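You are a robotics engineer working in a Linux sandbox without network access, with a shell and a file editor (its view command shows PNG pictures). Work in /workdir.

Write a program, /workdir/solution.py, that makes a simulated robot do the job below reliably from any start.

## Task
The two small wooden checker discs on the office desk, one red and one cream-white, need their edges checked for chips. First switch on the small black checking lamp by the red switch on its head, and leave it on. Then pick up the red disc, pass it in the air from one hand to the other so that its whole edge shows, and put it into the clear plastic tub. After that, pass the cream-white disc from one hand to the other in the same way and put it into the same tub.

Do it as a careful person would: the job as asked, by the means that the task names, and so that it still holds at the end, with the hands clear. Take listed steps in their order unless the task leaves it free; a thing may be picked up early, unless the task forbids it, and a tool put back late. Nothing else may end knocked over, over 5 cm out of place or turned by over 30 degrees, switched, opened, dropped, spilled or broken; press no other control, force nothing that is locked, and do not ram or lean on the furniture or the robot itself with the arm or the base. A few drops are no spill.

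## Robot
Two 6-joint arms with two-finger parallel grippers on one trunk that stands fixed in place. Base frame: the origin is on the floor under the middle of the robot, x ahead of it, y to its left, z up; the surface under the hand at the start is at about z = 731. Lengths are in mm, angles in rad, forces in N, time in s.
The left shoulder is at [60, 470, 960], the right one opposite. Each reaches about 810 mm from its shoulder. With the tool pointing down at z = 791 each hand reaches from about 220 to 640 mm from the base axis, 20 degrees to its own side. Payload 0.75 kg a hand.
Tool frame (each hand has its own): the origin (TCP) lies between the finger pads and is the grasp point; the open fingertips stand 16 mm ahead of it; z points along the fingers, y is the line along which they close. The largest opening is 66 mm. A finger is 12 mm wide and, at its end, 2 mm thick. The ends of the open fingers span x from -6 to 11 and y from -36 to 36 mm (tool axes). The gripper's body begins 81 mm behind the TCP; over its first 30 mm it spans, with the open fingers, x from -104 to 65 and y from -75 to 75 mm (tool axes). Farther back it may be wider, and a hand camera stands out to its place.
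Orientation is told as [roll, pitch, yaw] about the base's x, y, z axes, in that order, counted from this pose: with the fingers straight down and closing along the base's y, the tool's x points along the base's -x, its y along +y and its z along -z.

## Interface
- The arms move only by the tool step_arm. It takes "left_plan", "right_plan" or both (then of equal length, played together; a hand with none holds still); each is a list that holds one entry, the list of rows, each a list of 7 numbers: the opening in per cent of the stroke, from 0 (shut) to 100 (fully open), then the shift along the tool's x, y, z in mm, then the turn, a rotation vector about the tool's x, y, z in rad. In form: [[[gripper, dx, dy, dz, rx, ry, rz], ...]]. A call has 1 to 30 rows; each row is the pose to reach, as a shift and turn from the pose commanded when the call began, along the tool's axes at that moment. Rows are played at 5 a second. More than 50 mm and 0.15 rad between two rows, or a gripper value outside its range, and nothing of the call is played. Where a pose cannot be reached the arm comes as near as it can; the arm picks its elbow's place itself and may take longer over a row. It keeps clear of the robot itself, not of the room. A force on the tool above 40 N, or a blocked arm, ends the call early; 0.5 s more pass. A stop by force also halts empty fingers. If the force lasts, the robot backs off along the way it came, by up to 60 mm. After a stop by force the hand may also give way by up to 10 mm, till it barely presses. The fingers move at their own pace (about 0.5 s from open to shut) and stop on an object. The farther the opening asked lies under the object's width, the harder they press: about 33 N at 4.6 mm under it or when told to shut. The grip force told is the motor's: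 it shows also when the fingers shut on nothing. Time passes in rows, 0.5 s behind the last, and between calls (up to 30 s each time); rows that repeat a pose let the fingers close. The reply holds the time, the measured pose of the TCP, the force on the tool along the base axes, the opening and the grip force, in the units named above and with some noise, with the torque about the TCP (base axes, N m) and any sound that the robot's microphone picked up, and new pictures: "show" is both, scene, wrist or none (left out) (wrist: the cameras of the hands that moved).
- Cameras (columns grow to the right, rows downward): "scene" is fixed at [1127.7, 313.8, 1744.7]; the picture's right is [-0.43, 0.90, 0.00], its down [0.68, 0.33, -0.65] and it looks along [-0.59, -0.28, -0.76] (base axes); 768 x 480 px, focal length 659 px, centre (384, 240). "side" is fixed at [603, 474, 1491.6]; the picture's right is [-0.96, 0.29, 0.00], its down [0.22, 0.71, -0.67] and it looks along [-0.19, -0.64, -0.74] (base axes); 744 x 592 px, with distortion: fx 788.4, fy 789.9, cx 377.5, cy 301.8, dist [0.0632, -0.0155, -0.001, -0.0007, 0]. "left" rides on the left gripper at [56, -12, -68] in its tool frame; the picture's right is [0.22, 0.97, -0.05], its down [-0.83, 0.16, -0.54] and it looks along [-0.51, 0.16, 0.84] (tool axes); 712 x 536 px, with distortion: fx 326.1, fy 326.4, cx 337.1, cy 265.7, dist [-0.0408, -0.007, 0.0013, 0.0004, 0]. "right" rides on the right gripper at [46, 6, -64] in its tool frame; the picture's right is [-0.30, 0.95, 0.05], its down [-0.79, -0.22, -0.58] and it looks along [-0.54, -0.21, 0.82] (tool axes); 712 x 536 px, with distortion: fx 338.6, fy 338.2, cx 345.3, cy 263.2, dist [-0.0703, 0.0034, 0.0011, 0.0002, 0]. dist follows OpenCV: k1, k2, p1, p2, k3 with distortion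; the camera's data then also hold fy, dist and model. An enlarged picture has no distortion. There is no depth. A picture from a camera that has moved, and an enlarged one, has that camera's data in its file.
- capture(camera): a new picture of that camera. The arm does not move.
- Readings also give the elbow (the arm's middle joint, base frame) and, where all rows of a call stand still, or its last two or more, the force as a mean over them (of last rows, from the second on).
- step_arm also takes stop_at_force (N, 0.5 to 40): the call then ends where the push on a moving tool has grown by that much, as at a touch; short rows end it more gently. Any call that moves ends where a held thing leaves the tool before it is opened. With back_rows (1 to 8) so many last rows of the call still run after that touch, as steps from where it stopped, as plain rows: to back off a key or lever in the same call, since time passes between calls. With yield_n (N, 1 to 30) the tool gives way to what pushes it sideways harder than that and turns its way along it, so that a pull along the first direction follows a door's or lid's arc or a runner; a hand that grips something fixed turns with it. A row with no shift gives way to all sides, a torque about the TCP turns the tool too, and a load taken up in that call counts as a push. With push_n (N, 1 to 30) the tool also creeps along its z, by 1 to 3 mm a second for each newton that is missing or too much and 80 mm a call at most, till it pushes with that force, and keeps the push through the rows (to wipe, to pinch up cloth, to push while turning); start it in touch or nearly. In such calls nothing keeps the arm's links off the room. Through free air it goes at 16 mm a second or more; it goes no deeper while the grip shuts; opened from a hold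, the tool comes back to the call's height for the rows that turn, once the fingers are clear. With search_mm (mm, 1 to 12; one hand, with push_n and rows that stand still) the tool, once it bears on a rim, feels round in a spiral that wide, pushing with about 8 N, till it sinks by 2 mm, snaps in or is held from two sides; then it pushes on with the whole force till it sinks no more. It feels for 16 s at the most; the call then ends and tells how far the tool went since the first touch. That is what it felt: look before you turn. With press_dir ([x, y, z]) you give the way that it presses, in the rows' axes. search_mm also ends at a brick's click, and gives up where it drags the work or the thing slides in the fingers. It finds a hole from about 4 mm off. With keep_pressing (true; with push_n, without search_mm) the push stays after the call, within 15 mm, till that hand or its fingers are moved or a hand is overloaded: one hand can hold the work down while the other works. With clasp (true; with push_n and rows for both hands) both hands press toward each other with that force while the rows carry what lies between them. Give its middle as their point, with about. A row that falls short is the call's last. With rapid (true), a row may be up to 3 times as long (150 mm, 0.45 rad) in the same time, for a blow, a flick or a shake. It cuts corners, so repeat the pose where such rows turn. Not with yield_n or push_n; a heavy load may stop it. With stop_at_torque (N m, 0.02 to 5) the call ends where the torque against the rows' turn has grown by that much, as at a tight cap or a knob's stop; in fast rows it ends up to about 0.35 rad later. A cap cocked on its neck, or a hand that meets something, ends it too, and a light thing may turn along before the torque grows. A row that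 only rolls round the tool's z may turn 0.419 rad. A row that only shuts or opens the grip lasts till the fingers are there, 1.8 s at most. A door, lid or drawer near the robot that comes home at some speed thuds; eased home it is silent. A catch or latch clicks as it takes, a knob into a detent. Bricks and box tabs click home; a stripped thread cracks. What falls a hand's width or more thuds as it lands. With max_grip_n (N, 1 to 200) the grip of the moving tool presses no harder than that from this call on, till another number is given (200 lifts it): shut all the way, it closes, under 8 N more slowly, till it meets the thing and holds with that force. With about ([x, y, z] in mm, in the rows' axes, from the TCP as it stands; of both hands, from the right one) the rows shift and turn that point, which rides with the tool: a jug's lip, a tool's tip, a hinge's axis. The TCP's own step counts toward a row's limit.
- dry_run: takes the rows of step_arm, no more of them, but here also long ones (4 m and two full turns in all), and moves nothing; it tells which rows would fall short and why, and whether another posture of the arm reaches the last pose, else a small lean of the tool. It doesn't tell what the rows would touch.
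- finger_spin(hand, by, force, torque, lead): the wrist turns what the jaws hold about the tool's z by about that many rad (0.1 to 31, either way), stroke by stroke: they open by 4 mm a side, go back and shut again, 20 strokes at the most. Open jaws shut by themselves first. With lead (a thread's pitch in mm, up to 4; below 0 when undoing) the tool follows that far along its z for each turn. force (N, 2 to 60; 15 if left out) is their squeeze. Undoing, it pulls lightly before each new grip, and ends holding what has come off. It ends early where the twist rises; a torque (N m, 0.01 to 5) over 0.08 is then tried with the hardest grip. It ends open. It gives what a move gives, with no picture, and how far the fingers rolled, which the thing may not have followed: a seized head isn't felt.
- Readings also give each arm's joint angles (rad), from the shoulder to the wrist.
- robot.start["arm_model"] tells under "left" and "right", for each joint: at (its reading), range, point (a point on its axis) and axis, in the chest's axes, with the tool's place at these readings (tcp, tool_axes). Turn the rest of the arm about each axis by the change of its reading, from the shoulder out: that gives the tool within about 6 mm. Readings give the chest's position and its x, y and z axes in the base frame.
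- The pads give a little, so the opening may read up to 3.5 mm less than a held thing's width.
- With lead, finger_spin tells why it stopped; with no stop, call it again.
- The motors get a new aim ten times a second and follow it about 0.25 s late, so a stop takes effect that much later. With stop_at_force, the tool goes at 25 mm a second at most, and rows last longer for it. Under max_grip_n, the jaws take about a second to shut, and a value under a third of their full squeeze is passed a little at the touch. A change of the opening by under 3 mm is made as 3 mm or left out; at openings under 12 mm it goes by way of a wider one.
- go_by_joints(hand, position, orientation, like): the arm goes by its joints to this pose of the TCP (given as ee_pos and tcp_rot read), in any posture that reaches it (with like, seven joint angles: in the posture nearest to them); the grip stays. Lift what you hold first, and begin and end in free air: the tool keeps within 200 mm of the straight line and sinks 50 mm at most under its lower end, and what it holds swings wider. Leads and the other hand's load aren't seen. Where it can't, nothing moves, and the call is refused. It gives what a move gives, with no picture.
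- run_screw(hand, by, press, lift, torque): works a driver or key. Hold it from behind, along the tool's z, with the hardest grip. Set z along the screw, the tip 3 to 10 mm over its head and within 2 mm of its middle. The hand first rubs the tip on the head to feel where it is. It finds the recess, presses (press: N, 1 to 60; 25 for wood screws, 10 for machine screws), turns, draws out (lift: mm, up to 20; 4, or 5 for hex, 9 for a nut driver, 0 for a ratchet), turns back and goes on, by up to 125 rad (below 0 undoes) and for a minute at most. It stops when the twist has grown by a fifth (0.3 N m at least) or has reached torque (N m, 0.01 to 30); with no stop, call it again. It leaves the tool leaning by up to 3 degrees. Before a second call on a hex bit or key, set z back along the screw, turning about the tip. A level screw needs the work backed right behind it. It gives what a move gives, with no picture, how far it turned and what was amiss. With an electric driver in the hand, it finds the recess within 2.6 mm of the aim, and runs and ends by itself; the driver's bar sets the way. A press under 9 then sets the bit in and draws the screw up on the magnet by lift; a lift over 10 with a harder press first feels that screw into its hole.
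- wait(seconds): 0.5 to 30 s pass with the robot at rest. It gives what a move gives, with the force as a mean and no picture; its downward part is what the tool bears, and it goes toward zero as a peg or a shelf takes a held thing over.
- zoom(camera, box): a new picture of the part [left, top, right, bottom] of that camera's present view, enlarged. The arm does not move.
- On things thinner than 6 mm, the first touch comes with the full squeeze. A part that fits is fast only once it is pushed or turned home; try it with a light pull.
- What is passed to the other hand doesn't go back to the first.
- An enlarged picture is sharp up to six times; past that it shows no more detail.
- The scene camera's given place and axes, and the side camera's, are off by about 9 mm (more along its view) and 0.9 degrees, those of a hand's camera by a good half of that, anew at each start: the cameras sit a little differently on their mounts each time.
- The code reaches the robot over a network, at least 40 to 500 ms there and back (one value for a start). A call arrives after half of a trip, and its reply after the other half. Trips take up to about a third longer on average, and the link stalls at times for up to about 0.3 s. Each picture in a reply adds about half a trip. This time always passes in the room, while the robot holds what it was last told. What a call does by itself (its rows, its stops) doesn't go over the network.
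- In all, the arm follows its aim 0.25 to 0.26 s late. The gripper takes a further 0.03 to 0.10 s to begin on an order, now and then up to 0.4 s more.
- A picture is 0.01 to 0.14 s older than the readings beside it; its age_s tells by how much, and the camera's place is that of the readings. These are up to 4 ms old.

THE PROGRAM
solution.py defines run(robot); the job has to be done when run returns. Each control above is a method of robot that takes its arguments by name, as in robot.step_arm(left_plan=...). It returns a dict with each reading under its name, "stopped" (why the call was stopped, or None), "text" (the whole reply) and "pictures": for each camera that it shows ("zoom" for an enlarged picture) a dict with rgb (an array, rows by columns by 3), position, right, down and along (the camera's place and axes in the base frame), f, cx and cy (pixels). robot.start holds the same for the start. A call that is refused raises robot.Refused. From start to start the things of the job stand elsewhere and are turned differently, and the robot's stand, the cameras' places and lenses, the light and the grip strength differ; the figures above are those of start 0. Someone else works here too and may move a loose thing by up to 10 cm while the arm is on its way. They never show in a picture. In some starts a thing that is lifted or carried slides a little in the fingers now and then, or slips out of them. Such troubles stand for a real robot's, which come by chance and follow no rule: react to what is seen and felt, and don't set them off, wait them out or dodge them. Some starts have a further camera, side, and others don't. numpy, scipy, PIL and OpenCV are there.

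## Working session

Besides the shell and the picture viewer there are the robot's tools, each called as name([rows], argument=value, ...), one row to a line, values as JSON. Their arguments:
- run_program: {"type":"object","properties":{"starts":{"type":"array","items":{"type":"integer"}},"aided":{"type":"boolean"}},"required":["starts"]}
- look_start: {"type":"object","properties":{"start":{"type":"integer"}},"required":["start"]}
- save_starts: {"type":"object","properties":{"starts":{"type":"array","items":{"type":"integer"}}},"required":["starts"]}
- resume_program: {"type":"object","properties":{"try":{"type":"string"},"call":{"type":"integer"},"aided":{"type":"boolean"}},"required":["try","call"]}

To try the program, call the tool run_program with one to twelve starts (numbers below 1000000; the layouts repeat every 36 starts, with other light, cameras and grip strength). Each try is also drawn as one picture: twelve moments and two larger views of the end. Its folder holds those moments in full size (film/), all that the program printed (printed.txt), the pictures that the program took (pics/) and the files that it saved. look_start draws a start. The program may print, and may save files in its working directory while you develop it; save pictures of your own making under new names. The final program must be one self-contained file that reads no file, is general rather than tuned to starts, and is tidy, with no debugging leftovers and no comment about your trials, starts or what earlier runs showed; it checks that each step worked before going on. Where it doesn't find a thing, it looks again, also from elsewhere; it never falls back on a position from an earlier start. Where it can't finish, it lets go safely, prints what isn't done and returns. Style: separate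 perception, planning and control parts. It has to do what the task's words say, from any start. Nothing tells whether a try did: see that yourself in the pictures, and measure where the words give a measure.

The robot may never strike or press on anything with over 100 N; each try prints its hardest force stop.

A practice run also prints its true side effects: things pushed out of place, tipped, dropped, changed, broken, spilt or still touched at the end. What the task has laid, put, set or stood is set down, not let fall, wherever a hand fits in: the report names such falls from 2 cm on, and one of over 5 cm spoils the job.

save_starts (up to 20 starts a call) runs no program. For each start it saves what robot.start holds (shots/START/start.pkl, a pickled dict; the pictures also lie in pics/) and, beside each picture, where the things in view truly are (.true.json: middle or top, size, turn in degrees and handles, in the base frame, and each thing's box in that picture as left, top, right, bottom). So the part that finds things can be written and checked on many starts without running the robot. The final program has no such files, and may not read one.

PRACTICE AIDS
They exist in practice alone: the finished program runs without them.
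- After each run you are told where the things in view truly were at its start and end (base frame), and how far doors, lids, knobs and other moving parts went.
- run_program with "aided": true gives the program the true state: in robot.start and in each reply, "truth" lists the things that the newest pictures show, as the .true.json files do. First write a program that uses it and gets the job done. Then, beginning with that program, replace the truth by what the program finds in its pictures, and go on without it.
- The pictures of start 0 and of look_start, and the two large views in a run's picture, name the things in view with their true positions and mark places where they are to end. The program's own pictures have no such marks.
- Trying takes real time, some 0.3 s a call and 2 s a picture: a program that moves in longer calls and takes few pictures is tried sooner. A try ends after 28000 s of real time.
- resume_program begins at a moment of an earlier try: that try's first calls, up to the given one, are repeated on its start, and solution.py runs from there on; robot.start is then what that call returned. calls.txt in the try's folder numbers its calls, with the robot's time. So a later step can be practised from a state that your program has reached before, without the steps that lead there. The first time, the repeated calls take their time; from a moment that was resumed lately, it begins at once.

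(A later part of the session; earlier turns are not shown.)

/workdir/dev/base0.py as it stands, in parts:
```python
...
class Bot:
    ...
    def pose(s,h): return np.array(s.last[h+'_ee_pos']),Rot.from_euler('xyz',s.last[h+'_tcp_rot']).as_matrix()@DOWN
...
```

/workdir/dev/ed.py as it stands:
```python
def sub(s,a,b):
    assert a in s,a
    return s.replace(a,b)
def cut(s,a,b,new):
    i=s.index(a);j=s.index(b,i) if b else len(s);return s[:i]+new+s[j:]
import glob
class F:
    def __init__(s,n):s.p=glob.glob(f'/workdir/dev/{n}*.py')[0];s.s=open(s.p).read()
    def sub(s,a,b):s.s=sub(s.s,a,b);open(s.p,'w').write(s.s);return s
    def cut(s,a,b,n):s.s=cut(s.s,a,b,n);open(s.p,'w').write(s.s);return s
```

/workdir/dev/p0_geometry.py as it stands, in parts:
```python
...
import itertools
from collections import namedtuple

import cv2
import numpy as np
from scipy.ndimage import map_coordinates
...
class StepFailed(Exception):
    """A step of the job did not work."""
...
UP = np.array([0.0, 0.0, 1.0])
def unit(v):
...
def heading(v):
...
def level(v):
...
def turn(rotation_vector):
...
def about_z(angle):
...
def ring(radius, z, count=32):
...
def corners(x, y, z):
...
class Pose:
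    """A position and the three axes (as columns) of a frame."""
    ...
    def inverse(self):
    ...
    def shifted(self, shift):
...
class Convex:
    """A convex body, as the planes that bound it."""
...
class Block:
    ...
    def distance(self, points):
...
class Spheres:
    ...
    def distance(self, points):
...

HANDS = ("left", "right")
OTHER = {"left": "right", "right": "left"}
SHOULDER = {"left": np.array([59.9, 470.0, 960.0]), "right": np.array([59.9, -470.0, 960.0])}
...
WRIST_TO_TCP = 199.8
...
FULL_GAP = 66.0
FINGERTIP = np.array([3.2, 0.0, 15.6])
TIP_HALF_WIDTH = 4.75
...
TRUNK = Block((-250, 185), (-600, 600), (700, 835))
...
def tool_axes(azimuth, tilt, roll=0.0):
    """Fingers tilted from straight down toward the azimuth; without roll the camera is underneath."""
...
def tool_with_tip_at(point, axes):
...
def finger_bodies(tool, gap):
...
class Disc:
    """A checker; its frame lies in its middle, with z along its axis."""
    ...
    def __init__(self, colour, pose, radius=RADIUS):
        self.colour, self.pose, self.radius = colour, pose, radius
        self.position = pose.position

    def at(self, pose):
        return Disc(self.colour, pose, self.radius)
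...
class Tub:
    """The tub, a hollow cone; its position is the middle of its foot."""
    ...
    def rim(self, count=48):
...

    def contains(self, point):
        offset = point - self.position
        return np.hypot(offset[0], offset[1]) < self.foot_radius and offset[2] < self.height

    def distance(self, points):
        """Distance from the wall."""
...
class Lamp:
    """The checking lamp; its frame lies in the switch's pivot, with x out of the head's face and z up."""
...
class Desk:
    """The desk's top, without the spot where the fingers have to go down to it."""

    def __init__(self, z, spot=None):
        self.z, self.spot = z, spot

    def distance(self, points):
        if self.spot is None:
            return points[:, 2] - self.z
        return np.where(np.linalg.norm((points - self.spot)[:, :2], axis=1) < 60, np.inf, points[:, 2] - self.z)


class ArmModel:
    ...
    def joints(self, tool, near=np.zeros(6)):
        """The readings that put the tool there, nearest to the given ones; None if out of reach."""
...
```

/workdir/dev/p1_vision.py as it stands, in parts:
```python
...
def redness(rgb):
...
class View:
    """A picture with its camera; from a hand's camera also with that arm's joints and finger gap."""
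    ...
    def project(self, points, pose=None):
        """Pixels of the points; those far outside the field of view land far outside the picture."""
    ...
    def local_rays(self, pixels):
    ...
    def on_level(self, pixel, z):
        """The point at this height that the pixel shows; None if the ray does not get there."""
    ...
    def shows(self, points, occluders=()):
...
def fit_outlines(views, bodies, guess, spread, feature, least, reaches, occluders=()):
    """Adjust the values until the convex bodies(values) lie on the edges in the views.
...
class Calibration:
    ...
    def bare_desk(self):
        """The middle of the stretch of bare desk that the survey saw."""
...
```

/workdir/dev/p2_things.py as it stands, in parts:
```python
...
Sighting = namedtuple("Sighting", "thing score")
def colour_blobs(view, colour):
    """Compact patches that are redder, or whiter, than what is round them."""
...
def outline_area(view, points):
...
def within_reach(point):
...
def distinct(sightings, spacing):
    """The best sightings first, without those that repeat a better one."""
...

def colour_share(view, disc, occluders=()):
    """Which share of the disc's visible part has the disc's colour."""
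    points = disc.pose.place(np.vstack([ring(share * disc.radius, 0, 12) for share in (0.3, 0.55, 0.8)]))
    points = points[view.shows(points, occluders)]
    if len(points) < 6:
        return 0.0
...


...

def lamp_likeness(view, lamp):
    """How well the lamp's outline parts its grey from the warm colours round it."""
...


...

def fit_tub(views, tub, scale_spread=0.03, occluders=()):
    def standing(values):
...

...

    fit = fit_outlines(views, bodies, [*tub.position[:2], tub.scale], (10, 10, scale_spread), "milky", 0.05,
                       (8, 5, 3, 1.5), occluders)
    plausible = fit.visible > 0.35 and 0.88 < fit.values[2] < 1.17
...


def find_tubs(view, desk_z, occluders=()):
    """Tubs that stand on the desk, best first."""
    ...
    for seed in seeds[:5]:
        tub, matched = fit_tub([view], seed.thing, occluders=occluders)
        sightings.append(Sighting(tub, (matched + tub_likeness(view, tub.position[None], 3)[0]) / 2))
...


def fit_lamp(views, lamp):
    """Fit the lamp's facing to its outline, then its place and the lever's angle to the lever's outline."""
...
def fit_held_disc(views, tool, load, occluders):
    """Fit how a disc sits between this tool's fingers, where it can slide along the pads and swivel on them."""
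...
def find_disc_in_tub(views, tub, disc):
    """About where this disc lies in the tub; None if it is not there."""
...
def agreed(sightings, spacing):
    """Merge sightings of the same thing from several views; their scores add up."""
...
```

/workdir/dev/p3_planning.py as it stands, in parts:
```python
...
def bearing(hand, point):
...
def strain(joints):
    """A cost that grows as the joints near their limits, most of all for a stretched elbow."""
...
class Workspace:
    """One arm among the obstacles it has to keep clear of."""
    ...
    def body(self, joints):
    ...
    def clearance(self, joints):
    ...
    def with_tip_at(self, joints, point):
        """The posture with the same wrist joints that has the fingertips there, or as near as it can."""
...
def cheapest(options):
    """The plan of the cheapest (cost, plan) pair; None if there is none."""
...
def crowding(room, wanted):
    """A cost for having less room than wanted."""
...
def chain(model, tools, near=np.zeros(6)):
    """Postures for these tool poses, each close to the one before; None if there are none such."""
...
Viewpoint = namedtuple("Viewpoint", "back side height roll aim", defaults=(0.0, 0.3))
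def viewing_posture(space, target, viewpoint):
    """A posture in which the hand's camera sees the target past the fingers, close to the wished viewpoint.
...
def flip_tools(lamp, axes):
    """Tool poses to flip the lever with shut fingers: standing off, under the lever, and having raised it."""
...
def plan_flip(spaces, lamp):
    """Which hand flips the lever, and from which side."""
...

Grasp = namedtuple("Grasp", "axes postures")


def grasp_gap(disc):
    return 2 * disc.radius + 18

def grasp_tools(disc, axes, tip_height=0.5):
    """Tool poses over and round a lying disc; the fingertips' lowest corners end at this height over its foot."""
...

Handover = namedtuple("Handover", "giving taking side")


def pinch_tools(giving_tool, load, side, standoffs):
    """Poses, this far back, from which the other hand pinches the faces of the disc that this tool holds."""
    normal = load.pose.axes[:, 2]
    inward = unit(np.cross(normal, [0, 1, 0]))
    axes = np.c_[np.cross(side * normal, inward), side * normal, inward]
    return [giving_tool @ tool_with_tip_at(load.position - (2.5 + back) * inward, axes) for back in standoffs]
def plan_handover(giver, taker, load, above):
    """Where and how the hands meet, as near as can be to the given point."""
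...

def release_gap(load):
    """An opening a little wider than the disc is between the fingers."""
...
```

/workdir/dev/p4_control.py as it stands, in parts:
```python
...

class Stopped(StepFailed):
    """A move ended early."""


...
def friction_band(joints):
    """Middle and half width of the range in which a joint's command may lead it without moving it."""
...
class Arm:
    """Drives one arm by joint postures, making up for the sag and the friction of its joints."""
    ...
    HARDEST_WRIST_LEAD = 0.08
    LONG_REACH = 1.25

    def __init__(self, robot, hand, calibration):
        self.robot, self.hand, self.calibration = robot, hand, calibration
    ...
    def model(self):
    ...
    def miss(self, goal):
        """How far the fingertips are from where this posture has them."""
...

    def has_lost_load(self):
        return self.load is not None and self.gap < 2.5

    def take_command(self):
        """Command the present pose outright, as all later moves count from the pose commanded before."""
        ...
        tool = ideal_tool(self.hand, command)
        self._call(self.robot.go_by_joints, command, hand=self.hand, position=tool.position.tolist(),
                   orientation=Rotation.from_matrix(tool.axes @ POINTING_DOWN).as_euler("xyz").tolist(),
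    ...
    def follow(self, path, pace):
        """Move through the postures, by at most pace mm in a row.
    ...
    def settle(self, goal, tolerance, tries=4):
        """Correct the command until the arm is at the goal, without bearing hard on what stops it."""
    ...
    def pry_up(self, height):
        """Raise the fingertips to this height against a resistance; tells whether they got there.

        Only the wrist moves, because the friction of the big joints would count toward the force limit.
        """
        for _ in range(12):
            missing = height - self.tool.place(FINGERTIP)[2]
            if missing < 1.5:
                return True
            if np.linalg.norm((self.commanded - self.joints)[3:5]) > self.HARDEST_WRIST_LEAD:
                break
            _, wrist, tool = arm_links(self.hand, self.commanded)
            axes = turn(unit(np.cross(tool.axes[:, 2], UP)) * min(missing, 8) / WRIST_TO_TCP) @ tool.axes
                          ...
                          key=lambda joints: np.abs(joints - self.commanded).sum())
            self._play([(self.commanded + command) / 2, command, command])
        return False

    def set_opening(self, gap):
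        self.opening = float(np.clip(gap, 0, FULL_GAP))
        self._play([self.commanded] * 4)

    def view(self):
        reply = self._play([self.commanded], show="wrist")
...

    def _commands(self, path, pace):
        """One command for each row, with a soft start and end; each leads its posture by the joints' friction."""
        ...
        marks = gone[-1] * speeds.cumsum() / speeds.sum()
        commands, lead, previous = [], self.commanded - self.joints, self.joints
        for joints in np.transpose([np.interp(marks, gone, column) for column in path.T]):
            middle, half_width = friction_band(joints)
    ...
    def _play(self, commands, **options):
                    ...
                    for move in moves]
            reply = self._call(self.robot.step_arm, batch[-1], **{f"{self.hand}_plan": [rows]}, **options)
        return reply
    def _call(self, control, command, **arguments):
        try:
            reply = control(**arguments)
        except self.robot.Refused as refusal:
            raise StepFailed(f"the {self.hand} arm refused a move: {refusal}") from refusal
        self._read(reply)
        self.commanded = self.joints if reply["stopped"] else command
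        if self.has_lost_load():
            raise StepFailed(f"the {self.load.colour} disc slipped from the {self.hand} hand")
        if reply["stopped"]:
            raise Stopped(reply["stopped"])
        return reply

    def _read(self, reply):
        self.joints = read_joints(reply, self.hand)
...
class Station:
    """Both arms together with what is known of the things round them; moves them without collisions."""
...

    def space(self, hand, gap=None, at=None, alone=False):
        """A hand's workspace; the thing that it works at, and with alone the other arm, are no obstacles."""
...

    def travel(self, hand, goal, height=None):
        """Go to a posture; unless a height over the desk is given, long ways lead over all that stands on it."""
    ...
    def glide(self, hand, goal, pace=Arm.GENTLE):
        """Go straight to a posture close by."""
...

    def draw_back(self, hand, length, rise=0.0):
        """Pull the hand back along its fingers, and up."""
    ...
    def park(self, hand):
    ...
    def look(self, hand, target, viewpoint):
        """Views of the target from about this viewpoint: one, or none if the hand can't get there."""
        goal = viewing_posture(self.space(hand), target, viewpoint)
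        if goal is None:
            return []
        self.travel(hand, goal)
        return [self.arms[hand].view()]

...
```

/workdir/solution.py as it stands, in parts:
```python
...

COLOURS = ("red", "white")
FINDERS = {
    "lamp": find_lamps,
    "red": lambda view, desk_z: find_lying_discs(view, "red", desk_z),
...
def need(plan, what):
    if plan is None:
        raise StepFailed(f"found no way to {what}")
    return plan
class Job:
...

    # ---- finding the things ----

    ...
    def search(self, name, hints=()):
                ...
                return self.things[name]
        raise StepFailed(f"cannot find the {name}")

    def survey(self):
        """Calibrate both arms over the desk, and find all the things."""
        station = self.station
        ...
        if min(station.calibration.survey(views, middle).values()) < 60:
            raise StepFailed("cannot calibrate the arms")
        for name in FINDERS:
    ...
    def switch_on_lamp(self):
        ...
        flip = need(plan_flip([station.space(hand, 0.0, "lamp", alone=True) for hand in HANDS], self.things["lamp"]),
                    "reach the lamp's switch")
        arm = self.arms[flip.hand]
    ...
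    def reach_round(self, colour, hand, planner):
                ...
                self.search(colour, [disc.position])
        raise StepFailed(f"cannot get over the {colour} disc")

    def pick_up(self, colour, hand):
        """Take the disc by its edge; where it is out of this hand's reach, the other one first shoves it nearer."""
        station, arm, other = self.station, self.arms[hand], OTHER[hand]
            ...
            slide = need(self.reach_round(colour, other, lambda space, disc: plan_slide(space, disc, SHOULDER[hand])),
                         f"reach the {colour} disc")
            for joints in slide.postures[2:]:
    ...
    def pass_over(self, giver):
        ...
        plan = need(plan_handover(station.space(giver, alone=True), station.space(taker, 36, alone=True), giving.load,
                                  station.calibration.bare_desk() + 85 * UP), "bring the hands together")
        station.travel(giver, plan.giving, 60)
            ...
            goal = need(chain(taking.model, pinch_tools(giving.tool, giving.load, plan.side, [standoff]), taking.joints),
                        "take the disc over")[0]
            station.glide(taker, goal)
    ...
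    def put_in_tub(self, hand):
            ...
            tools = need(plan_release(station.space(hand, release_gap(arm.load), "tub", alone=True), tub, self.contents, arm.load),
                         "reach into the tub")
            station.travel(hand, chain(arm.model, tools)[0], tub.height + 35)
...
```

```bash
cd /workdir && cat > /tmp/e.py <<'E'
exec(open('dev/ed.py').read())
F('p0').sub('''        self.position = pose.position

    def at(self, pose):''','''        self.position, self.normal = pose.position, pose.axes[:, 2]

    def at(self, pose):''').sub('''    def contains(self, point):
        offset = point - self.position
        return np.hypot(offset[0], offset[1]) < self.foot_radius and offset[2] < self.height

''','').sub('''    """The desk's top, without the spot where the fingers have to go down to it."""''','''    """A level top, without the spot where the fingers have to go down to it."""''')
f=F('p2')
f.cut('def colour_share','def lamp_likeness','''def colour_share(view, disc):
    """Which share of the disc's visible part has the disc's colour."""
    points = disc.pose.place(np.vstack([ring(share * disc.radius, 0, 12) for share in (0.3, 0.55, 0.8)]))
    points = points[view.shows(points)]
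    if len(points) < 6:
        return 0.0
    columns, rows = view.project(points).round().astype(int).T
    rgb = view.rgb[rows, columns].astype(float)
    if disc.colour == "red":
        return np.mean((redness(rgb) > 0.33) & (rgb[:, 1] - rgb[:, 2] < 0.3 * (rgb[:, 0] - rgb[:, 2])))
    return np.mean((rgb[:, 1] > 110) & (np.abs(rgb[:, 0] / (rgb[:, 1] + 1) - 1.04) < 0.2)
                   & (rgb[:, 2] > 0.55 * rgb[:, 1]))


def disc_sighting(views, disc, fit):
    plausible = fit.visible > 0.4 and abs(disc.radius - Disc.RADIUS) < 3
    colour = np.mean([colour_share(view, disc) for view in views])
    return Sighting(disc, plausible * fit.matched * min(1.0, colour + 0.2))


def fit_resting_disc(views, disc, radius_spread=1.5):
    """Fit the place and the radius of a disc whose height and tilt are known."""
    def resting(values):
        return Disc(disc.colour, Pose([values[0], values[1], disc.position[2]], disc.pose.axes), values[2])

    fit = fit_outlines(views, lambda values: [resting(values).points()], [*disc.position[:2], disc.radius],
                       (10, 10, radius_spread), disc.colour, 0.08, (7, 3, 1.5))
    return disc_sighting(views, resting(fit.values), fit)


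def find_discs_like(view, known, radius_spread=0.05):
    """Discs that have the known one's colour, size, height and tilt, best first."""
    seeds = []
    for blob in colour_blobs(view, known.colour):
        middle = view.on_level(blob.pixel, known.position[2])
        if within_reach(middle):
            disc = known.at(Pose(middle, known.pose.axes))
            fill = blob.area / outline_area(view, disc.points())
            if 0.4 < fill < 1.6:
                seeds.append(Sighting(disc, -abs(fill - 1)))
    sightings = [fit_resting_disc([view], seed.thing, radius_spread) for seed in distinct(seeds, 6)[:12]]
    return distinct([s for s in sightings if s.score > 0.7], 15)


def find_lying_discs(colour, view, desk_z):
    """Discs of this colour that lie flat on the desk, best first."""
    return find_discs_like(view, Disc(colour, Pose((desk_z + Disc.THICKNESS / 2) * UP)), 1.5)


def blob_crossings(views, colour):
    """Points where two views both show a patch of this colour and of about a disc's size."""
    blobs = [colour_blobs(view, colour) for view in views]
    if len(views) != 2 or not all(blobs):
        return []
    rays = [view.local_rays([blob.pixel for blob in own]) @ view.pose.axes.T for view, own in zip(views, blobs)]
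    sizes = [np.array([blob.area for blob in own]) / view.focal[0] ** 2 for view, own in zip(views, blobs)]
    baseline, cosines = views[1].pose.position - views[0].pose.position, rays[0] @ rays[1].T
    first = ((rays[0] @ baseline)[:, None] - cosines * (rays[1] @ baseline)) / (1 - cosines ** 2 + 1e-9)
    second = first * cosines - rays[1] @ baseline
    points = first[..., None] * rays[0][:, None]
    apart = np.linalg.norm(points - baseline - second[..., None] * rays[1], axis=2)
    areas = np.array([sizes[0][:, None] * first ** 2, sizes[1] * second ** 2])
    meet = (first > 50) & (apart < 6) & ((areas > 180) & (areas < 2200)).all(axis=0)
    sightings = [Sighting(Pose(views[0].pose.position + point), -gap) for point, gap in zip(points[meet], apart[meet])]
    return [sighting.thing.position for sighting in distinct(sightings, 10)]


def find_fallen_discs(views, known, desk_z):
    """Discs of the known one's colour and size that two views show at any height and tilt, best first."""
    def resting(values):
        return known.at(Pose(values[:3], turn([values[3], values[4], 0])))

    points = [point for point in blob_crossings(views, known.colour)
              if within_reach(point) and -10 < point[2] - desk_z < 200]
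    tilts = np.vstack([np.zeros(3), ring(0.8, 0, 4), ring(np.pi / 2, 0, 8)[:4]])[:, :2]
    fits = [fit_outlines(views, lambda values: [resting(values).points()], [*point, *tilt], (8, 8, 8, 0.4, 0.4),
                         known.colour, 0.08, (6, 3, 1.5)) for point in points[:8] for tilt in tilts]
    sightings = [disc_sighting(views, resting(fit.values), fit) for fit in fits]
    return distinct([s for s in sightings if s.score > 0.78 and s.thing.points()[:, 2].min() > desk_z - 6], 15)


''')
f.sub('def fit_tub(views, tub, scale_spread=0.03, occluders=()):','''def fit_tub(views, tub, scale_spread=0.03):
    """Fit the tub's place and size to its outline and its rim."""''').sub('(8, 5, 3, 1.5), occluders)','(8, 5, 3, 1.5))').sub('def find_tubs(view, desk_z, occluders=()):','def find_tubs(view, desk_z):').sub('seed.thing, occluders=occluders)','seed.thing)')

f=F('p3')
f.cut('def grasp_tools','Handover = ','''def grasp_tools(disc, axes, depth=4.0):
    """Tool poses over and round a disc; the fingertips' lowest corners end this far below its middle."""
    rise = TIP_HALF_WIDTH * abs(axes[2, 0]) - depth
    tool = tool_with_tip_at(disc.position + rise * UP + 4 * level(axes[:, 2]), axes)
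    return [tool.shifted(-40 * axes[:, 2]), tool]


def plan_grasp(space, disc, near):
    """Postures over and round a disc, to take it by its edge across a level diameter; None if the hand can't."""
    outward = bearing(space.hand, disc.position)
    if abs(disc.normal[2]) > 0.98:
        swings = np.radians(np.arange(-165, 166, 15))
    else:
        swings = [heading(side * disc.normal @ about_z(outward)) for side in (1, -1)]
    options = []
    for swing, tilt in itertools.product(swings, np.radians(np.arange(10, 46, 5))):
        postures = chain(space.model, grasp_tools(disc, tool_axes(outward + swing, tilt)))
        if postures:
            room = min(space.clearance(joints) for joints in postures)
            cost = (strain(postures[1]) + crowding(room, 20) + abs(swing) + 4 * abs(tilt - np.radians(30))
                    + 0.2 * np.abs(postures[0] - near).sum())
            if room > 2:
                options.append((cost, postures))
    return cheapest(options)


def plan_shove(space, disc, near, toward):
    """Postures that shove a disc toward a point with one open finger: over it, round it, along, and off it."""
    way = level(toward - disc.position)
    options = []
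    for slant, side, tilt, length in itertools.product(np.radians(np.arange(-75, 76, 15)), (1, -1),
                                                       np.radians([0, 15, 30, 42]), (100, 60, 35)):
        shift = about_z(slant) @ unit(way) * min(length, np.linalg.norm(way) + 9)
        axes = tool_axes(heading(shift) + side * np.pi / 2, tilt)
        over, around = grasp_tools(disc, axes, 2.5)
        along = [around.shifted(share * shift) for share in np.linspace(0, 1, 5)]
        postures = chain(space.model, [over, *along, over.shifted(shift - 6 * unit(shift))])
        if postures:
            room = min(space.clearance(joints) for joints in postures)
            cost = (max(map(strain, postures)) + crowding(room, 20) + abs(tilt - 0.4) - shift @ unit(way) / 25
                    + 0.2 * np.abs(postures[0] - near).sum())
            if room > 3:
                options.append((cost, postures))
    return cheapest(options)


''')
f.sub('''Grasp = namedtuple("Grasp", "axes postures")


''','')
f.sub('''    normal = load.pose.axes[:, 2]
    inward = unit(np.cross(normal, [0, 1, 0]))
    axes = np.c_[np.cross(side * normal, inward), side * normal, inward]''','''    inward = unit(np.cross(load.normal, [0, 1, 0]))
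    axes = np.c_[np.cross(side * load.normal, inward), side * load.normal, inward]''')
f.cut('def release_gap',None,'''def grip_width(load):
    """How wide a held disc is between the fingers."""
    return Disc.THICKNESS if abs(load.normal[1]) > 0.7 else 2 * load.radius


def release_gap(load):
    return grip_width(load) + 8


def lowered_tool(load, axes, place, z):
    """The tool pose that holds the disc over the place, with its lowest point at this height."""
    return Pose(level(place - axes @ load.position) + (z - (load.points(16) @ axes[2]).min()) * UP, axes)


def plan_release(space, tub, contents, load):
    """Tool poses over the tub and in it that set the held disc down as low as can be; None if the hand can't.

    The elbow is bent alike in both, and the disc leans so that it ends lying flat.
    """
    azimuth, hand = bearing(space.hand, tub.position), space.hand_spheres
    shoulder = SHOULDER[space.hand] + space.model.shift

    def way_in(swing, tilt, roll, outward, aside, drop, lean):
        place = tub.position + about_z(azimuth) @ [outward, aside, 0]
        inside = lowered_tool(load, tool_axes(azimuth + swing, tilt, roll), place, tub.floor_z + drop)
        over = lowered_tool(load, tool_axes(azimuth + swing, tilt - lean, roll), place, tub.rim()[0, 2] + 14)
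        low, high = (tool.place([0, 0, -WRIST_TO_TCP]) - shoulder for tool in (inside, over))
        return [over.shifted(unit(level(low)) * np.sqrt(max(low @ low - high[2] ** 2, 0)) - level(high)), inside]

    def cost(values):
        postures = chain(space.model, way_in(*values))
        if postures is None:
            return 1000 - 100 * values[1]
        tools = [space.model.tool(joints) for joints in np.linspace(*postures, 6)]
        passing = np.array([tool.place(hand.centres) for tool in tools])
        wall = (tub.distance(passing.reshape(-1, 3)).reshape(6, -1) - hand.radii).min()
        beside = min((other.distance(passing[-1]).min() for other in contents), default=np.inf)
        stays_on_edge = np.clip(1 - abs(tools[-1].axes[2] @ load.normal) / 0.42, 0, 0.6)
        return (values[5] / 4 + 2 * crowding(wall, 6) + crowding(beside, 4) + 5 * stays_on_edge
                + crowding(min(map(space.clearance, postures)), 15) + 0.3 * max(map(strain, postures)))

    bounds = [(-0.6, 0.6), (0, 1.1), (-2.9, 2.9), (-25, 28), (-25, 25), (2.5, 36), (-0.15, 0.45)]
    best = differential_evolution(cost, bounds, popsize=10, maxiter=70, tol=0, seed=0, polish=False)
    return way_in(*best.x) if best.fun < 30 else None


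def plan_set_down(space, load, place):
    """Postures over and at a place on the desk that lay the held disc down there; None if the hand can't."""
    axes = tool_axes(bearing(space.hand, place), np.radians(30), abs(load.normal[1]))
    tool = lowered_tool(load, axes, place, place[2] + 4)
    return chain(space.model, [tool.shifted(-50 * axes[:, 2]), tool])


''')

f=F('p4')
f.sub('''        """Raise the fingertips to this height against a resistance; tells whether they got there.

        Only the wrist moves, because the friction of the big joints would count toward the force limit.
        """
        for _ in range(12):
            missing = height - self.tool.place(FINGERTIP)[2]
            if missing < 1.5:
                return True
            if np.linalg.norm((self.commanded - self.joints)[3:5]) > self.HARDEST_WRIST_LEAD:
                break
''','''        """Raise the fingertips against a lever until it clicks, they are at this height, or they press too hard.

        Only the wrist moves, because the friction of the big joints would count toward the force limit.
        """
        for _ in range(14):
            missing = height - self.tool.place(FINGERTIP)[2]
            if missing < 1.5 or np.linalg.norm((self.commanded - self.joints)[3:5]) > self.HARDEST_WRIST_LEAD:
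                return
''').sub('''            self._play([(self.commanded + command) / 2, command, command])
        return False
''','''            reply = self._play([(self.commanded + command) / 2, command, command])
            if "click" in str(reply.get("heard")):
                return
''')
f.cut('    def view(self):','    def _commands','''    def grip(self, disc):
        """Shut the fingers on the disc; if they miss it, they open again."""
        held, opening = self.tool.inverse() @ disc.pose, self.opening
        load = disc.at(held.shifted([0, -held.position[1], 0]))
        self.set_opening(0)
        if abs(self.gap + self.PAD_GIVE - grip_width(load)) > 4:
            self.set_opening(opening)
            raise StepFailed(f"the {self.hand} hand missed the {disc.colour} disc")
        self.load = load

    def let_go(self, gap):
        load, self.load = self.load, None
        self.set_opening(gap)
        return load.at(self.tool @ load.pose)

    def view(self):
        reply = self._play([self.commanded], show="wrist")
        return self.calibration.place(View(reply["pictures"][self.hand], self.hand, self.joints, self.gap))

    def update(self):
        self._play([self.commanded])

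''')
f.sub('''    LONG_REACH = 1.25
''','''    LONG_REACH = 1.25
    PAD_GIVE = 1.5
''')
f.sub('''        self.opening = float(np.clip(gap, 0, FULL_GAP))
        self._play([self.commanded] * 4)
''','''        """Move the fingers, and wait for them."""
        self.opening = float(np.clip(gap, 0, FULL_GAP))
        self._play([self.commanded] * 5)
''')
f.sub('''        commands, lead, previous = [], self.commanded - self.joints, self.joints
''','''        resting = np.ptp(path, axis=0) * self.LEVERAGE < 0.3
        lead = np.where(resting, friction_band(self.joints)[0], self.commanded - self.joints)
        commands, previous = [], self.joints
''')
f.sub('''    def has_lost_load(self):
        return self.load is not None and self.gap < 2.5

''','')
f.sub('''        self.commanded = self.joints if reply["stopped"] else command
        if self.has_lost_load():
            raise StepFailed(f"the {self.load.colour} disc slipped from the {self.hand} hand")
        if reply["stopped"]:
''','''        self.commanded = self.joints if reply["stopped"] else command
        if reply["stopped"] and control == "step_arm":
            with suppress(Refused, Stopped):
                self.take_command()
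        if self.load and self.gap < 2.5:
            raise Slipped(self.let_go(0))
        if reply["stopped"]:
''').sub('''            reply = control(**arguments)
        except self.robot.Refused as refusal:
            raise StepFailed(f"the''','''            reply = getattr(self.robot, control)(**arguments)
        except self.robot.Refused as refusal:
            raise Refused(f"the''').sub('self._call(self.robot.go_by_joints,','self._call("go_by_joints",').sub('self._call(self.robot.step_arm,','self._call("step_arm",')
f.sub('''class Stopped(StepFailed):
    """A move ended early."""
''','''class Refused(StepFailed):
    """A move was not begun."""


class Stopped(StepFailed):
    """A move ended early."""


class Slipped(StepFailed):
    """A disc has left the fingers; it was last held as this disc tells."""

    def __init__(self, disc):
        super().__init__(f"the {disc.colour} disc slipped from the fingers")
        self.disc = disc
''')
f.cut('    def space(self, hand','    def travel','''    def free_spot(self, hand):
        """A place on the bare desk that this hand reaches with ease."""
        spot = self.calibration.bare_desk()
        outward = level(spot - SHOULDER[hand])
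        return spot - unit(outward) * max(0.0, np.linalg.norm(outward) - 670)

    def space(self, hand, gap=None, at=None, alone=False):
        """A hand's workspace; the thing that it works at, and with alone the other arm, are no obstacles."""
        arm, other = self.arms[hand], self.arms[OTHER[hand]]
        obstacles = [TRUNK, *(thing for name, thing in self.things.items() if name not in (at, "lamp"))]
        lamp = self.things.get("lamp")
        if lamp is None:
            obstacles.append(Desk(self.desk_z + Lamp.PIVOT_HEIGHT + 20))
        elif at in COLOURS:
            foot_z = self.things[at].points()[:, 2].min()
            obstacles.append(Desk(foot_z, self.things[at].position))
            obstacles += [part for part in (*lamp.parts, lamp.lever) if part.points()[:, 2].max() > foot_z + 8]
        else:
            obstacles += [Desk(self.desk_z), *(lamp.parts if at == "lamp" else [lamp])]
        if not alone:
            obstacles.append(Workspace(other.model, other.gap, []).body(other.joints))
        return Workspace(arm.model, arm.gap if gap is None else gap, obstacles, arm.load)

''')
f.sub('''    def draw_back(self''','''    def dip(self, hand, goal):
        """Go up or down to a posture with the elbow at rest, as at a long reach its friction passes for a push."""
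        arm = self.arms[hand]
        arm.follow([np.r_[goal[:2], arm.joints[2], goal[3:]]], Arm.GENTLE)

    def draw_back(self''')
F('p0').sub('''from collections import namedtuple
''','''from collections import namedtuple
from contextlib import suppress
from functools import partial
''').sub('''HANDS = ("left", "right")
''','''COLOURS = ("red", "white")
HANDS = ("left", "right")
''')
E
python3 /tmp/e.py
cat > dev/p5_job.py <<'E'
# ======================================================================================
# The job: looking
# ======================================================================================

FINDERS = {"lamp": find_lamps, **{colour: partial(find_lying_discs, colour) for colour in COLOURS}, "tub": find_tubs}


def nearer_hand(point):
    return min(HANDS, key=lambda hand: np.linalg.norm(point - SHOULDER[hand]))


def need(plan, what):
    if plan is None:
        raise StepFailed(f"found no way to {what}")
    return plan


class Scout:
    """Takes the cameras where they are needed, and keeps the station's knowledge of the things up to date."""

    SURE_SCORE = {"lamp": 0.9, "red": 1.6, "white": 1.6, "tub": 1.35}
    SURVEY = (Viewpoint(260, 0, 290, -0.9), Viewpoint(120, 90, 320, -0.4), Viewpoint(170, 0, 250),
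              Viewpoint(120, -90, 320, 0.4), Viewpoint(300, 0, 250, 0.9))
    WIDE = (Viewpoint(200, 70, 340), Viewpoint(200, -70, 340))
    STEEP = (Viewpoint(30, 50, 260, aim=0.45), Viewpoint(30, -50, 260, aim=0.45))
    OVERHEAD = (Viewpoint(0, 30, 240, 2.3, 0.85), Viewpoint(0, -30, 240, 2.3, 0.85))

    def __init__(self, station):
        self.station, self.arms, self.things = station, station.arms, station.things

    def survey(self):
        """Calibrate both arms over the desk, and find all the things."""
        overviews = self.station.overviews(fresh=False)
        guesses = {name: [sighting.thing for sighting in self._sightings(name, overviews, 60)[:2]] for name in FINDERS}
        if guesses["lamp"]:
            self.things["lamp"] = guesses["lamp"][0]
        ahead = np.array([480.0, 0.0, self.station.desk_z])
        discs = [disc.position for disc in guesses["red"][:1]]
        discs += [disc.position for disc in guesses["white"]
                  if discs and np.linalg.norm(disc.position - discs[0]) < 400][:1]
        views = self._calibrate([np.mean([*discs, ahead], axis=0), ahead + [30, -130, 0], ahead + [0, 130, 0]])
        for name in FINDERS:
            if name == "tub" or not self._recognise(name, views):
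                self.search(name, [thing.position for thing in guesses[name]])

    def search(self, name, hints, known=None):
        """Find a thing; a disc that is known from before may also lie tilted or on top of something."""
        for hand, place in self._places_to_look(name, hints):
            if self._recognise(name, self._look(hand, place, self.WIDE), known):
                return
        raise StepFailed(f"cannot find the {name}" + " disc" * (name in COLOURS))

    def inspect_lamp(self, hand, standoff):
        """Find the lever anew from two places in front of it; tells how much of the lamp's light they show."""
        arm, views = self.arms[hand], []
        farther = arm.model.tool(standoff).place(FINGERTIP - [0, 0, 70]) + 15 * UP
        for goal in (self.station.space(hand).with_tip_at(standoff, farther), standoff):
            self.station.travel(hand, goal)
            views.append(arm.view())
        lamp, matched = fit_lamp(views, self.things["lamp"])
        if matched < 0.5:
            self.search("lamp", [self.things["lamp"].position])
            raise StepFailed("the lamp's switch was not where it was expected")
        self.things["lamp"] = lamp
        return sum(map(glow, views))

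    def recheck_disc(self, hand, colour):
        """Find a disc anew from where the hand stands, or else wherever it is."""
        known = self.things[colour]
        found = find_discs_like(self.arms[hand].view(), known)
        if found and np.linalg.norm(found[0].thing.position - known.position) < 130:
            self.things[colour] = found[0].thing
        else:
            self.search(colour, [known.position], known)

    def recheck_tub(self, hand):
        """Find the tub and the held disc anew from over the tub; tells how far they have moved against each other."""
        arm, tub = self.arms[hand], self.things["tub"]
        load, view = arm.load, arm.view()
        self._fit_load(arm, [view])
        view.occluders = [*view.occluders, Convex(arm.tool.place(arm.load.points()))]
        found, matched = fit_tub([view], tub, 0.002)
        if matched > 0.6:
            self.things["tub"] = found
            return found.position - tub.position - arm.tool.axes @ (arm.load.position - load.position)
        elsewhere = [s.thing for s in find_tubs(view, self.station.desk_z) if s.score > 0.7]
        if elsewhere:
            self.things["tub"] = Tub(elsewhere[0].position, tub.scale)
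        else:
            self.search("tub", [tub.position])
        return None

    def recheck_load(self, hand):
        """Measure, with both hands' cameras, how the disc sits in this hand."""
        self._fit_load(self.arms[hand], [arm.view() for arm in self.arms.values()])

    def look_into_tub(self, hand, disc):
        """The disc as it lies in the tub; None if it is not there."""
        for viewpoints in (self.STEEP, self.OVERHEAD):
            tub = self.things["tub"]
            views = self._look(hand, tub.position, viewpoints)
            found, matched = fit_tub(views, tub, 0.002) if views else (tub, 1.0)
            if matched < 0.6:
                self.search("tub", [tub.position])
                continue
            self.things["tub"] = found
            lying = find_disc_in_tub(views, found, disc)
            if lying:
                return lying
        return None

    def _calibrate(self, middles):
        """Calibrate over the first of these places where that works; gives the views that it took there."""
        for middle in middles:
            views = [view for hand in HANDS[::-1] for view in self._look(hand, middle, self.SURVEY)]
            if {view.hand for view in views} == set(HANDS):
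                if min(self.station.calibration.survey(views, middle).values()) >= 60:
                    return views
        raise StepFailed("cannot calibrate the arms")

    def _look(self, hand, place, viewpoints):
        self.station.park(OTHER[hand])
        return [view for viewpoint in viewpoints for view in self.station.look(hand, place, viewpoint)]

    def _places_to_look(self, name, hints):
        """Hands and places: first the hints, then what the fixed cameras now suggest, then all over the desk."""
        yield from ((nearer_hand(place), place) for place in hints)
        for hand in HANDS:
            if not self.arms[hand].load:
                self.station.park(hand)
        suggested = [sighting.thing.position for sighting in self._sightings(name, self.station.overviews(), 60)[:3]]
        yield from ((nearer_hand(place), place) for place in suggested)
        yield from ((OTHER[nearer_hand(place)], place) for place in hints)
        all_over = corners((400, 650), (0, -300, 300, 620), [self.station.desk_z])
        yield from ((nearer_hand(place), place) for place in all_over)

    def _sightings(self, name, views, spacing):
        return agreed([s for view in views for s in FINDERS[name](view, self.station.desk_z)], spacing)

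    def _recognise(self, name, views, known=None):
        """Take note of the thing if several hand views agree on it; tells whether they do."""
        found = [s for s in self._sightings(name, views, 14)[:1] if s.score >= self.SURE_SCORE[name]]
        if found:
            fit = {"lamp": fit_lamp, "tub": fit_tub}.get(name, fit_resting_disc)
            found = [fit(views, found[0].thing)]
        elif known:
            found = find_fallen_discs(views, known, self.station.desk_z)
        if found:
            self.things[name] = found[0].thing
        return bool(found)

    def _fit_load(self, holder, views):
        fingers = [body for arm in self.arms.values() for body in finger_bodies(arm.tool, arm.gap)]
        load, score = fit_held_disc(views, holder.tool, holder.load, fingers)
        if score > 0.65:
            holder.load = load


# ======================================================================================
# The job: doing
# ======================================================================================

class Job:
    """The task's steps; each one is checked, and taken up again from where it went wrong."""

    ATTEMPTS = 6

    def __init__(self, robot):
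        self.station = Station(robot)
        self.scout = Scout(self.station)
        self.arms, self.things = self.station.arms, self.station.things
        self.unlit_glow = None
        self.passed_to, self.let_go, self.in_tub = {}, {}, {}

    def run(self):
        steps = [("finding the things", self.prepare), ("switching on the lamp", self.switch_on_lamp)]
        steps += [(f"passing the {colour} disc over and into the tub", partial(self.move_disc, colour))
                  for colour in COLOURS]
        while steps and self.attempt(*steps[0]):
            steps.pop(0)
        undone = [name for name, _ in steps]
        for hand in HANDS:
            name = f"getting the {hand} hand clear"
            if not self.attempt(name, partial(self.clear_away, hand)):
                undone.append(name)
        print("Not done: " + "; ".join(undone) if undone else "The lamp is on and both discs are in the tub.")

    def attempt(self, name, step):
        """Try a step until it works; tells whether it did."""
        for _ in range(self.ATTEMPTS):
            try:
                step()
                return True
            except (StepFailed, ValueError, cv2.error) as trouble:
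                print(f"While {name}: {trouble}")
                self.recover(trouble)
        return False

    def recover(self, trouble):
        """Take note of a disc that has slipped, and draw the empty hands back from what they worked at."""
        if isinstance(trouble, Slipped):
            self.let_go[trouble.disc.colour] = trouble.disc
        for hand, arm in self.arms.items():
            with suppress(StepFailed):
                if not arm.load and self.station.space(hand).clearance(arm.joints) < 20:
                    self.station.draw_back(hand, 70)
                if not arm.load:
                    arm.set_opening(FULL_GAP)

    def prepare(self):
        for arm in self.arms.values():
            with suppress(Refused):
                arm.take_command()
        self.scout.survey()

    def switch_on_lamp(self):
        """Flip the lever up with shut fingers, and see that it stays up and the lamp shines."""
        station = self.station
        spaces = [station.space(hand, 0.0, "lamp", alone=True) for hand in HANDS]
        hand, axes, (standoff, _, _) = need(plan_flip(spaces, self.things["lamp"]), "reach the lamp's switch")
        arm = self.arms[hand]
        station.park(OTHER[hand])
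        light = self.scout.inspect_lamp(hand, standoff)
        repeated = self.unlit_glow is not None
        if not repeated:
            self.unlit_glow = light
        tools = flip_tools(self.things["lamp"], axes)
        standoff, under = need(chain(arm.model, tools[:2], arm.joints), "get under the lamp's switch")
        arm.set_opening(0)
        station.glide(hand, under)
        arm.settle(under, 1.5)
        arm.pry_up(tools[2].place(FINGERTIP)[2] + 4 * repeated)
        station.glide(hand, under)
        station.glide(hand, standoff)
        arm.set_opening(FULL_GAP)
        shines = self.scout.inspect_lamp(hand, standoff) > self.unlit_glow + 200
        lever_up = self.things["lamp"].lever_angle > 0
        if not (any if repeated else all)((shines, lever_up)):
            raise StepFailed("the lamp does not seem to be on")

    def move_disc(self, colour):
        """Do what is left of picking this disc up, passing it over and putting it into the tub."""
        if colour in self.let_go:
            self.trace(colour)
        if colour in self.things:
            self.pick_up(colour, self.passed_to.get(colour) or OTHER[nearer_hand(self.things["tub"].position)])
        if colour not in self.passed_to:
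            self.pass_over(next(hand for hand in HANDS if self.arms[hand].load))
        if colour not in self.in_tub:
            self.put_in_tub(self.passed_to[colour])
            self.trace(colour)
        if colour not in self.in_tub:
            raise StepFailed(f"the {colour} disc has not ended in the tub")

    def trace(self, colour):
        """Find out where a disc has ended that has left the fingers."""
        disc, tub = self.let_go[colour], self.things["tub"]
        over_tub = colour in self.passed_to and np.linalg.norm(level(disc.position - tub.position)) < 160
        lying = over_tub and self.scout.look_into_tub(self.passed_to[colour], disc)
        if lying:
            self.in_tub[colour] = lying
        else:
            self.scout.search(colour, [level(disc.position) + self.station.desk_z * UP], disc)
        del self.let_go[colour]

    def pick_up(self, colour, hand):
        """Take the disc by its edge; where it is out of this hand's reach, the other one first shoves it nearer."""
        for _ in range(5):
            if self.reach_round(colour, hand, plan_grasp):
                self.arms[hand].grip(self.things[colour])
                del self.things[colour]
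                self.station.draw_back(hand, 15, 45)
                return
            self.shove(colour, OTHER[hand], self.station.free_spot(hand))
        raise StepFailed(f"the {colour} disc stays out of the {hand} hand's reach")

    def shove(self, colour, hand, toward):
        arm = self.arms[hand]
        postures = need(self.reach_round(colour, hand, partial(plan_shove, toward=toward)), f"reach the {colour} disc")
        disc, start = self.things[colour], arm.tool.position
        arm.follow(postures[2:-1], Arm.GENTLE)
        self.things[colour] = disc.at(disc.pose.shifted(level(arm.tool.position - start)))
        self.station.glide(hand, postures[-1])
        self.scout.recheck_disc(hand, colour)

    def reach_round(self, colour, hand, planner):
        """Put the open fingers round the disc as it lies now; gives the planner's postures, if it has any."""
        station, arm = self.station, self.arms[hand]
        for looks in range(6):
            disc = self.things[colour]
            postures = planner(station.space(hand, grasp_gap(disc), colour, alone=True), disc, arm.joints)
            if postures is None:
                return None
            if looks and arm.miss(postures[0]) < 8:
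                station.glide(hand, postures[1])
                arm.settle(postures[1], 1.2)
                return postures
            station.park(OTHER[hand])
            arm.opening = grasp_gap(disc)
            station.travel(hand, postures[0])
            self.scout.recheck_disc(hand, colour)
        raise StepFailed(f"cannot get over the {colour} disc")

    def pass_over(self, giver):
        """Let the other hand pinch the disc's faces, which leaves free the part of its edge that was held."""
        station, taker = self.station, OTHER[giver]
        giving, taking = self.arms[giver], self.arms[taker]
        plan = need(plan_handover(station.space(giver, alone=True), station.space(taker, PINCH_GAP, alone=True),
                                  giving.load, station.calibration.bare_desk() + 85 * UP), "bring the hands together")
        station.park(taker)
        station.travel(giver, plan.giving, 60)
        taking.opening = PINCH_GAP
        station.travel(taker, plan.taking)
        for standoff in (28, 0):
            self.scout.recheck_load(giver)
            tools = pinch_tools(giving.tool, giving.load, plan.side, [standoff])
            goal = need(chain(taking.model, tools, taking.joints), "take the disc over")[0]
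            station.glide(taker, goal)
            taking.settle(goal, 1.3 + standoff / 10)
        giving.update()
        taking.grip(giving.load.at(giving.tool @ giving.load.pose))
        self.passed_to[taking.load.colour] = taker
        giving.let_go(grasp_gap(giving.load))
        station.draw_back(giver, 70)
        self.scout.recheck_load(taker)

    def put_in_tub(self, hand):
        """Lower the held disc into the tub, wherever that stands by then, and let it go."""
        station, arm = self.station, self.arms[hand]
        station.park(OTHER[hand])
        over, inside = self.get_over_tub(hand)
        station.glide(hand, over)
        station.dip(hand, inside)
        self.release(hand)
        station.dip(hand, over)

    def get_over_tub(self, hand):
        """Carry the disc to where the camera confirms the tub beneath it; gives the postures over and in it."""
        station, arm = self.station, self.arms[hand]
        for _ in range(5):
            space = station.space(hand, release_gap(arm.load), "tub", alone=True)
            tools = need(plan_release(space, self.things["tub"], self.in_tub.values(), arm.load), "reach into the tub")
            station.travel(hand, chain(arm.model, tools)[0], self.things["tub"].height + 35)
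            shift = self.scout.recheck_tub(hand)
            if shift is not None and np.linalg.norm(shift) < 6:
                postures = chain(arm.model, [tool.shifted(shift) for tool in tools], arm.joints)
                if postures:
                    return postures
        raise StepFailed("cannot get over the tub")

    def release(self, hand):
        arm = self.arms[hand]
        self.let_go[arm.load.colour] = arm.load.at(arm.tool @ arm.load.pose)
        arm.let_go(release_gap(arm.load))

    def clear_away(self, hand):
        """Lay down on the bare desk what the hand still holds, and park it."""
        station, arm = self.station, self.arms[hand]
        if arm.load:
            station.park(OTHER[hand])
            over, down = need(plan_set_down(station.space(hand), arm.load, station.free_spot(hand)), "lay the disc down")
            station.travel(hand, over)
            station.glide(hand, down)
            self.release(hand)
            station.glide(hand, over)
        station.park(hand)


def run(robot):
    Job(robot).run()
E
cat > /tmp/e.py <<'E'
exec(open('dev/ed.py').read())
F('p3').sub('''Handover = namedtuple("Handover", "giving taking side")
''','''Handover = namedtuple("Handover", "giving taking side")
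PINCH_GAP = 36.0
''')
F('p4').sub('''        goal = viewing_posture(self.space(hand), target, viewpoint)
        if goal is None:
            return []
        self.travel(hand, goal)
        return [self.arms[hand].view()]''','''        arm, goal = self.arms[hand], viewing_posture(self.space(hand), target, viewpoint)
        if goal is None:
            return []
        if not arm.load:
            arm.opening = FULL_GAP
        self.travel(hand, goal)
        return [arm.view()]''')
E
python3 /tmp/e.py
```

```text
(no output)
```

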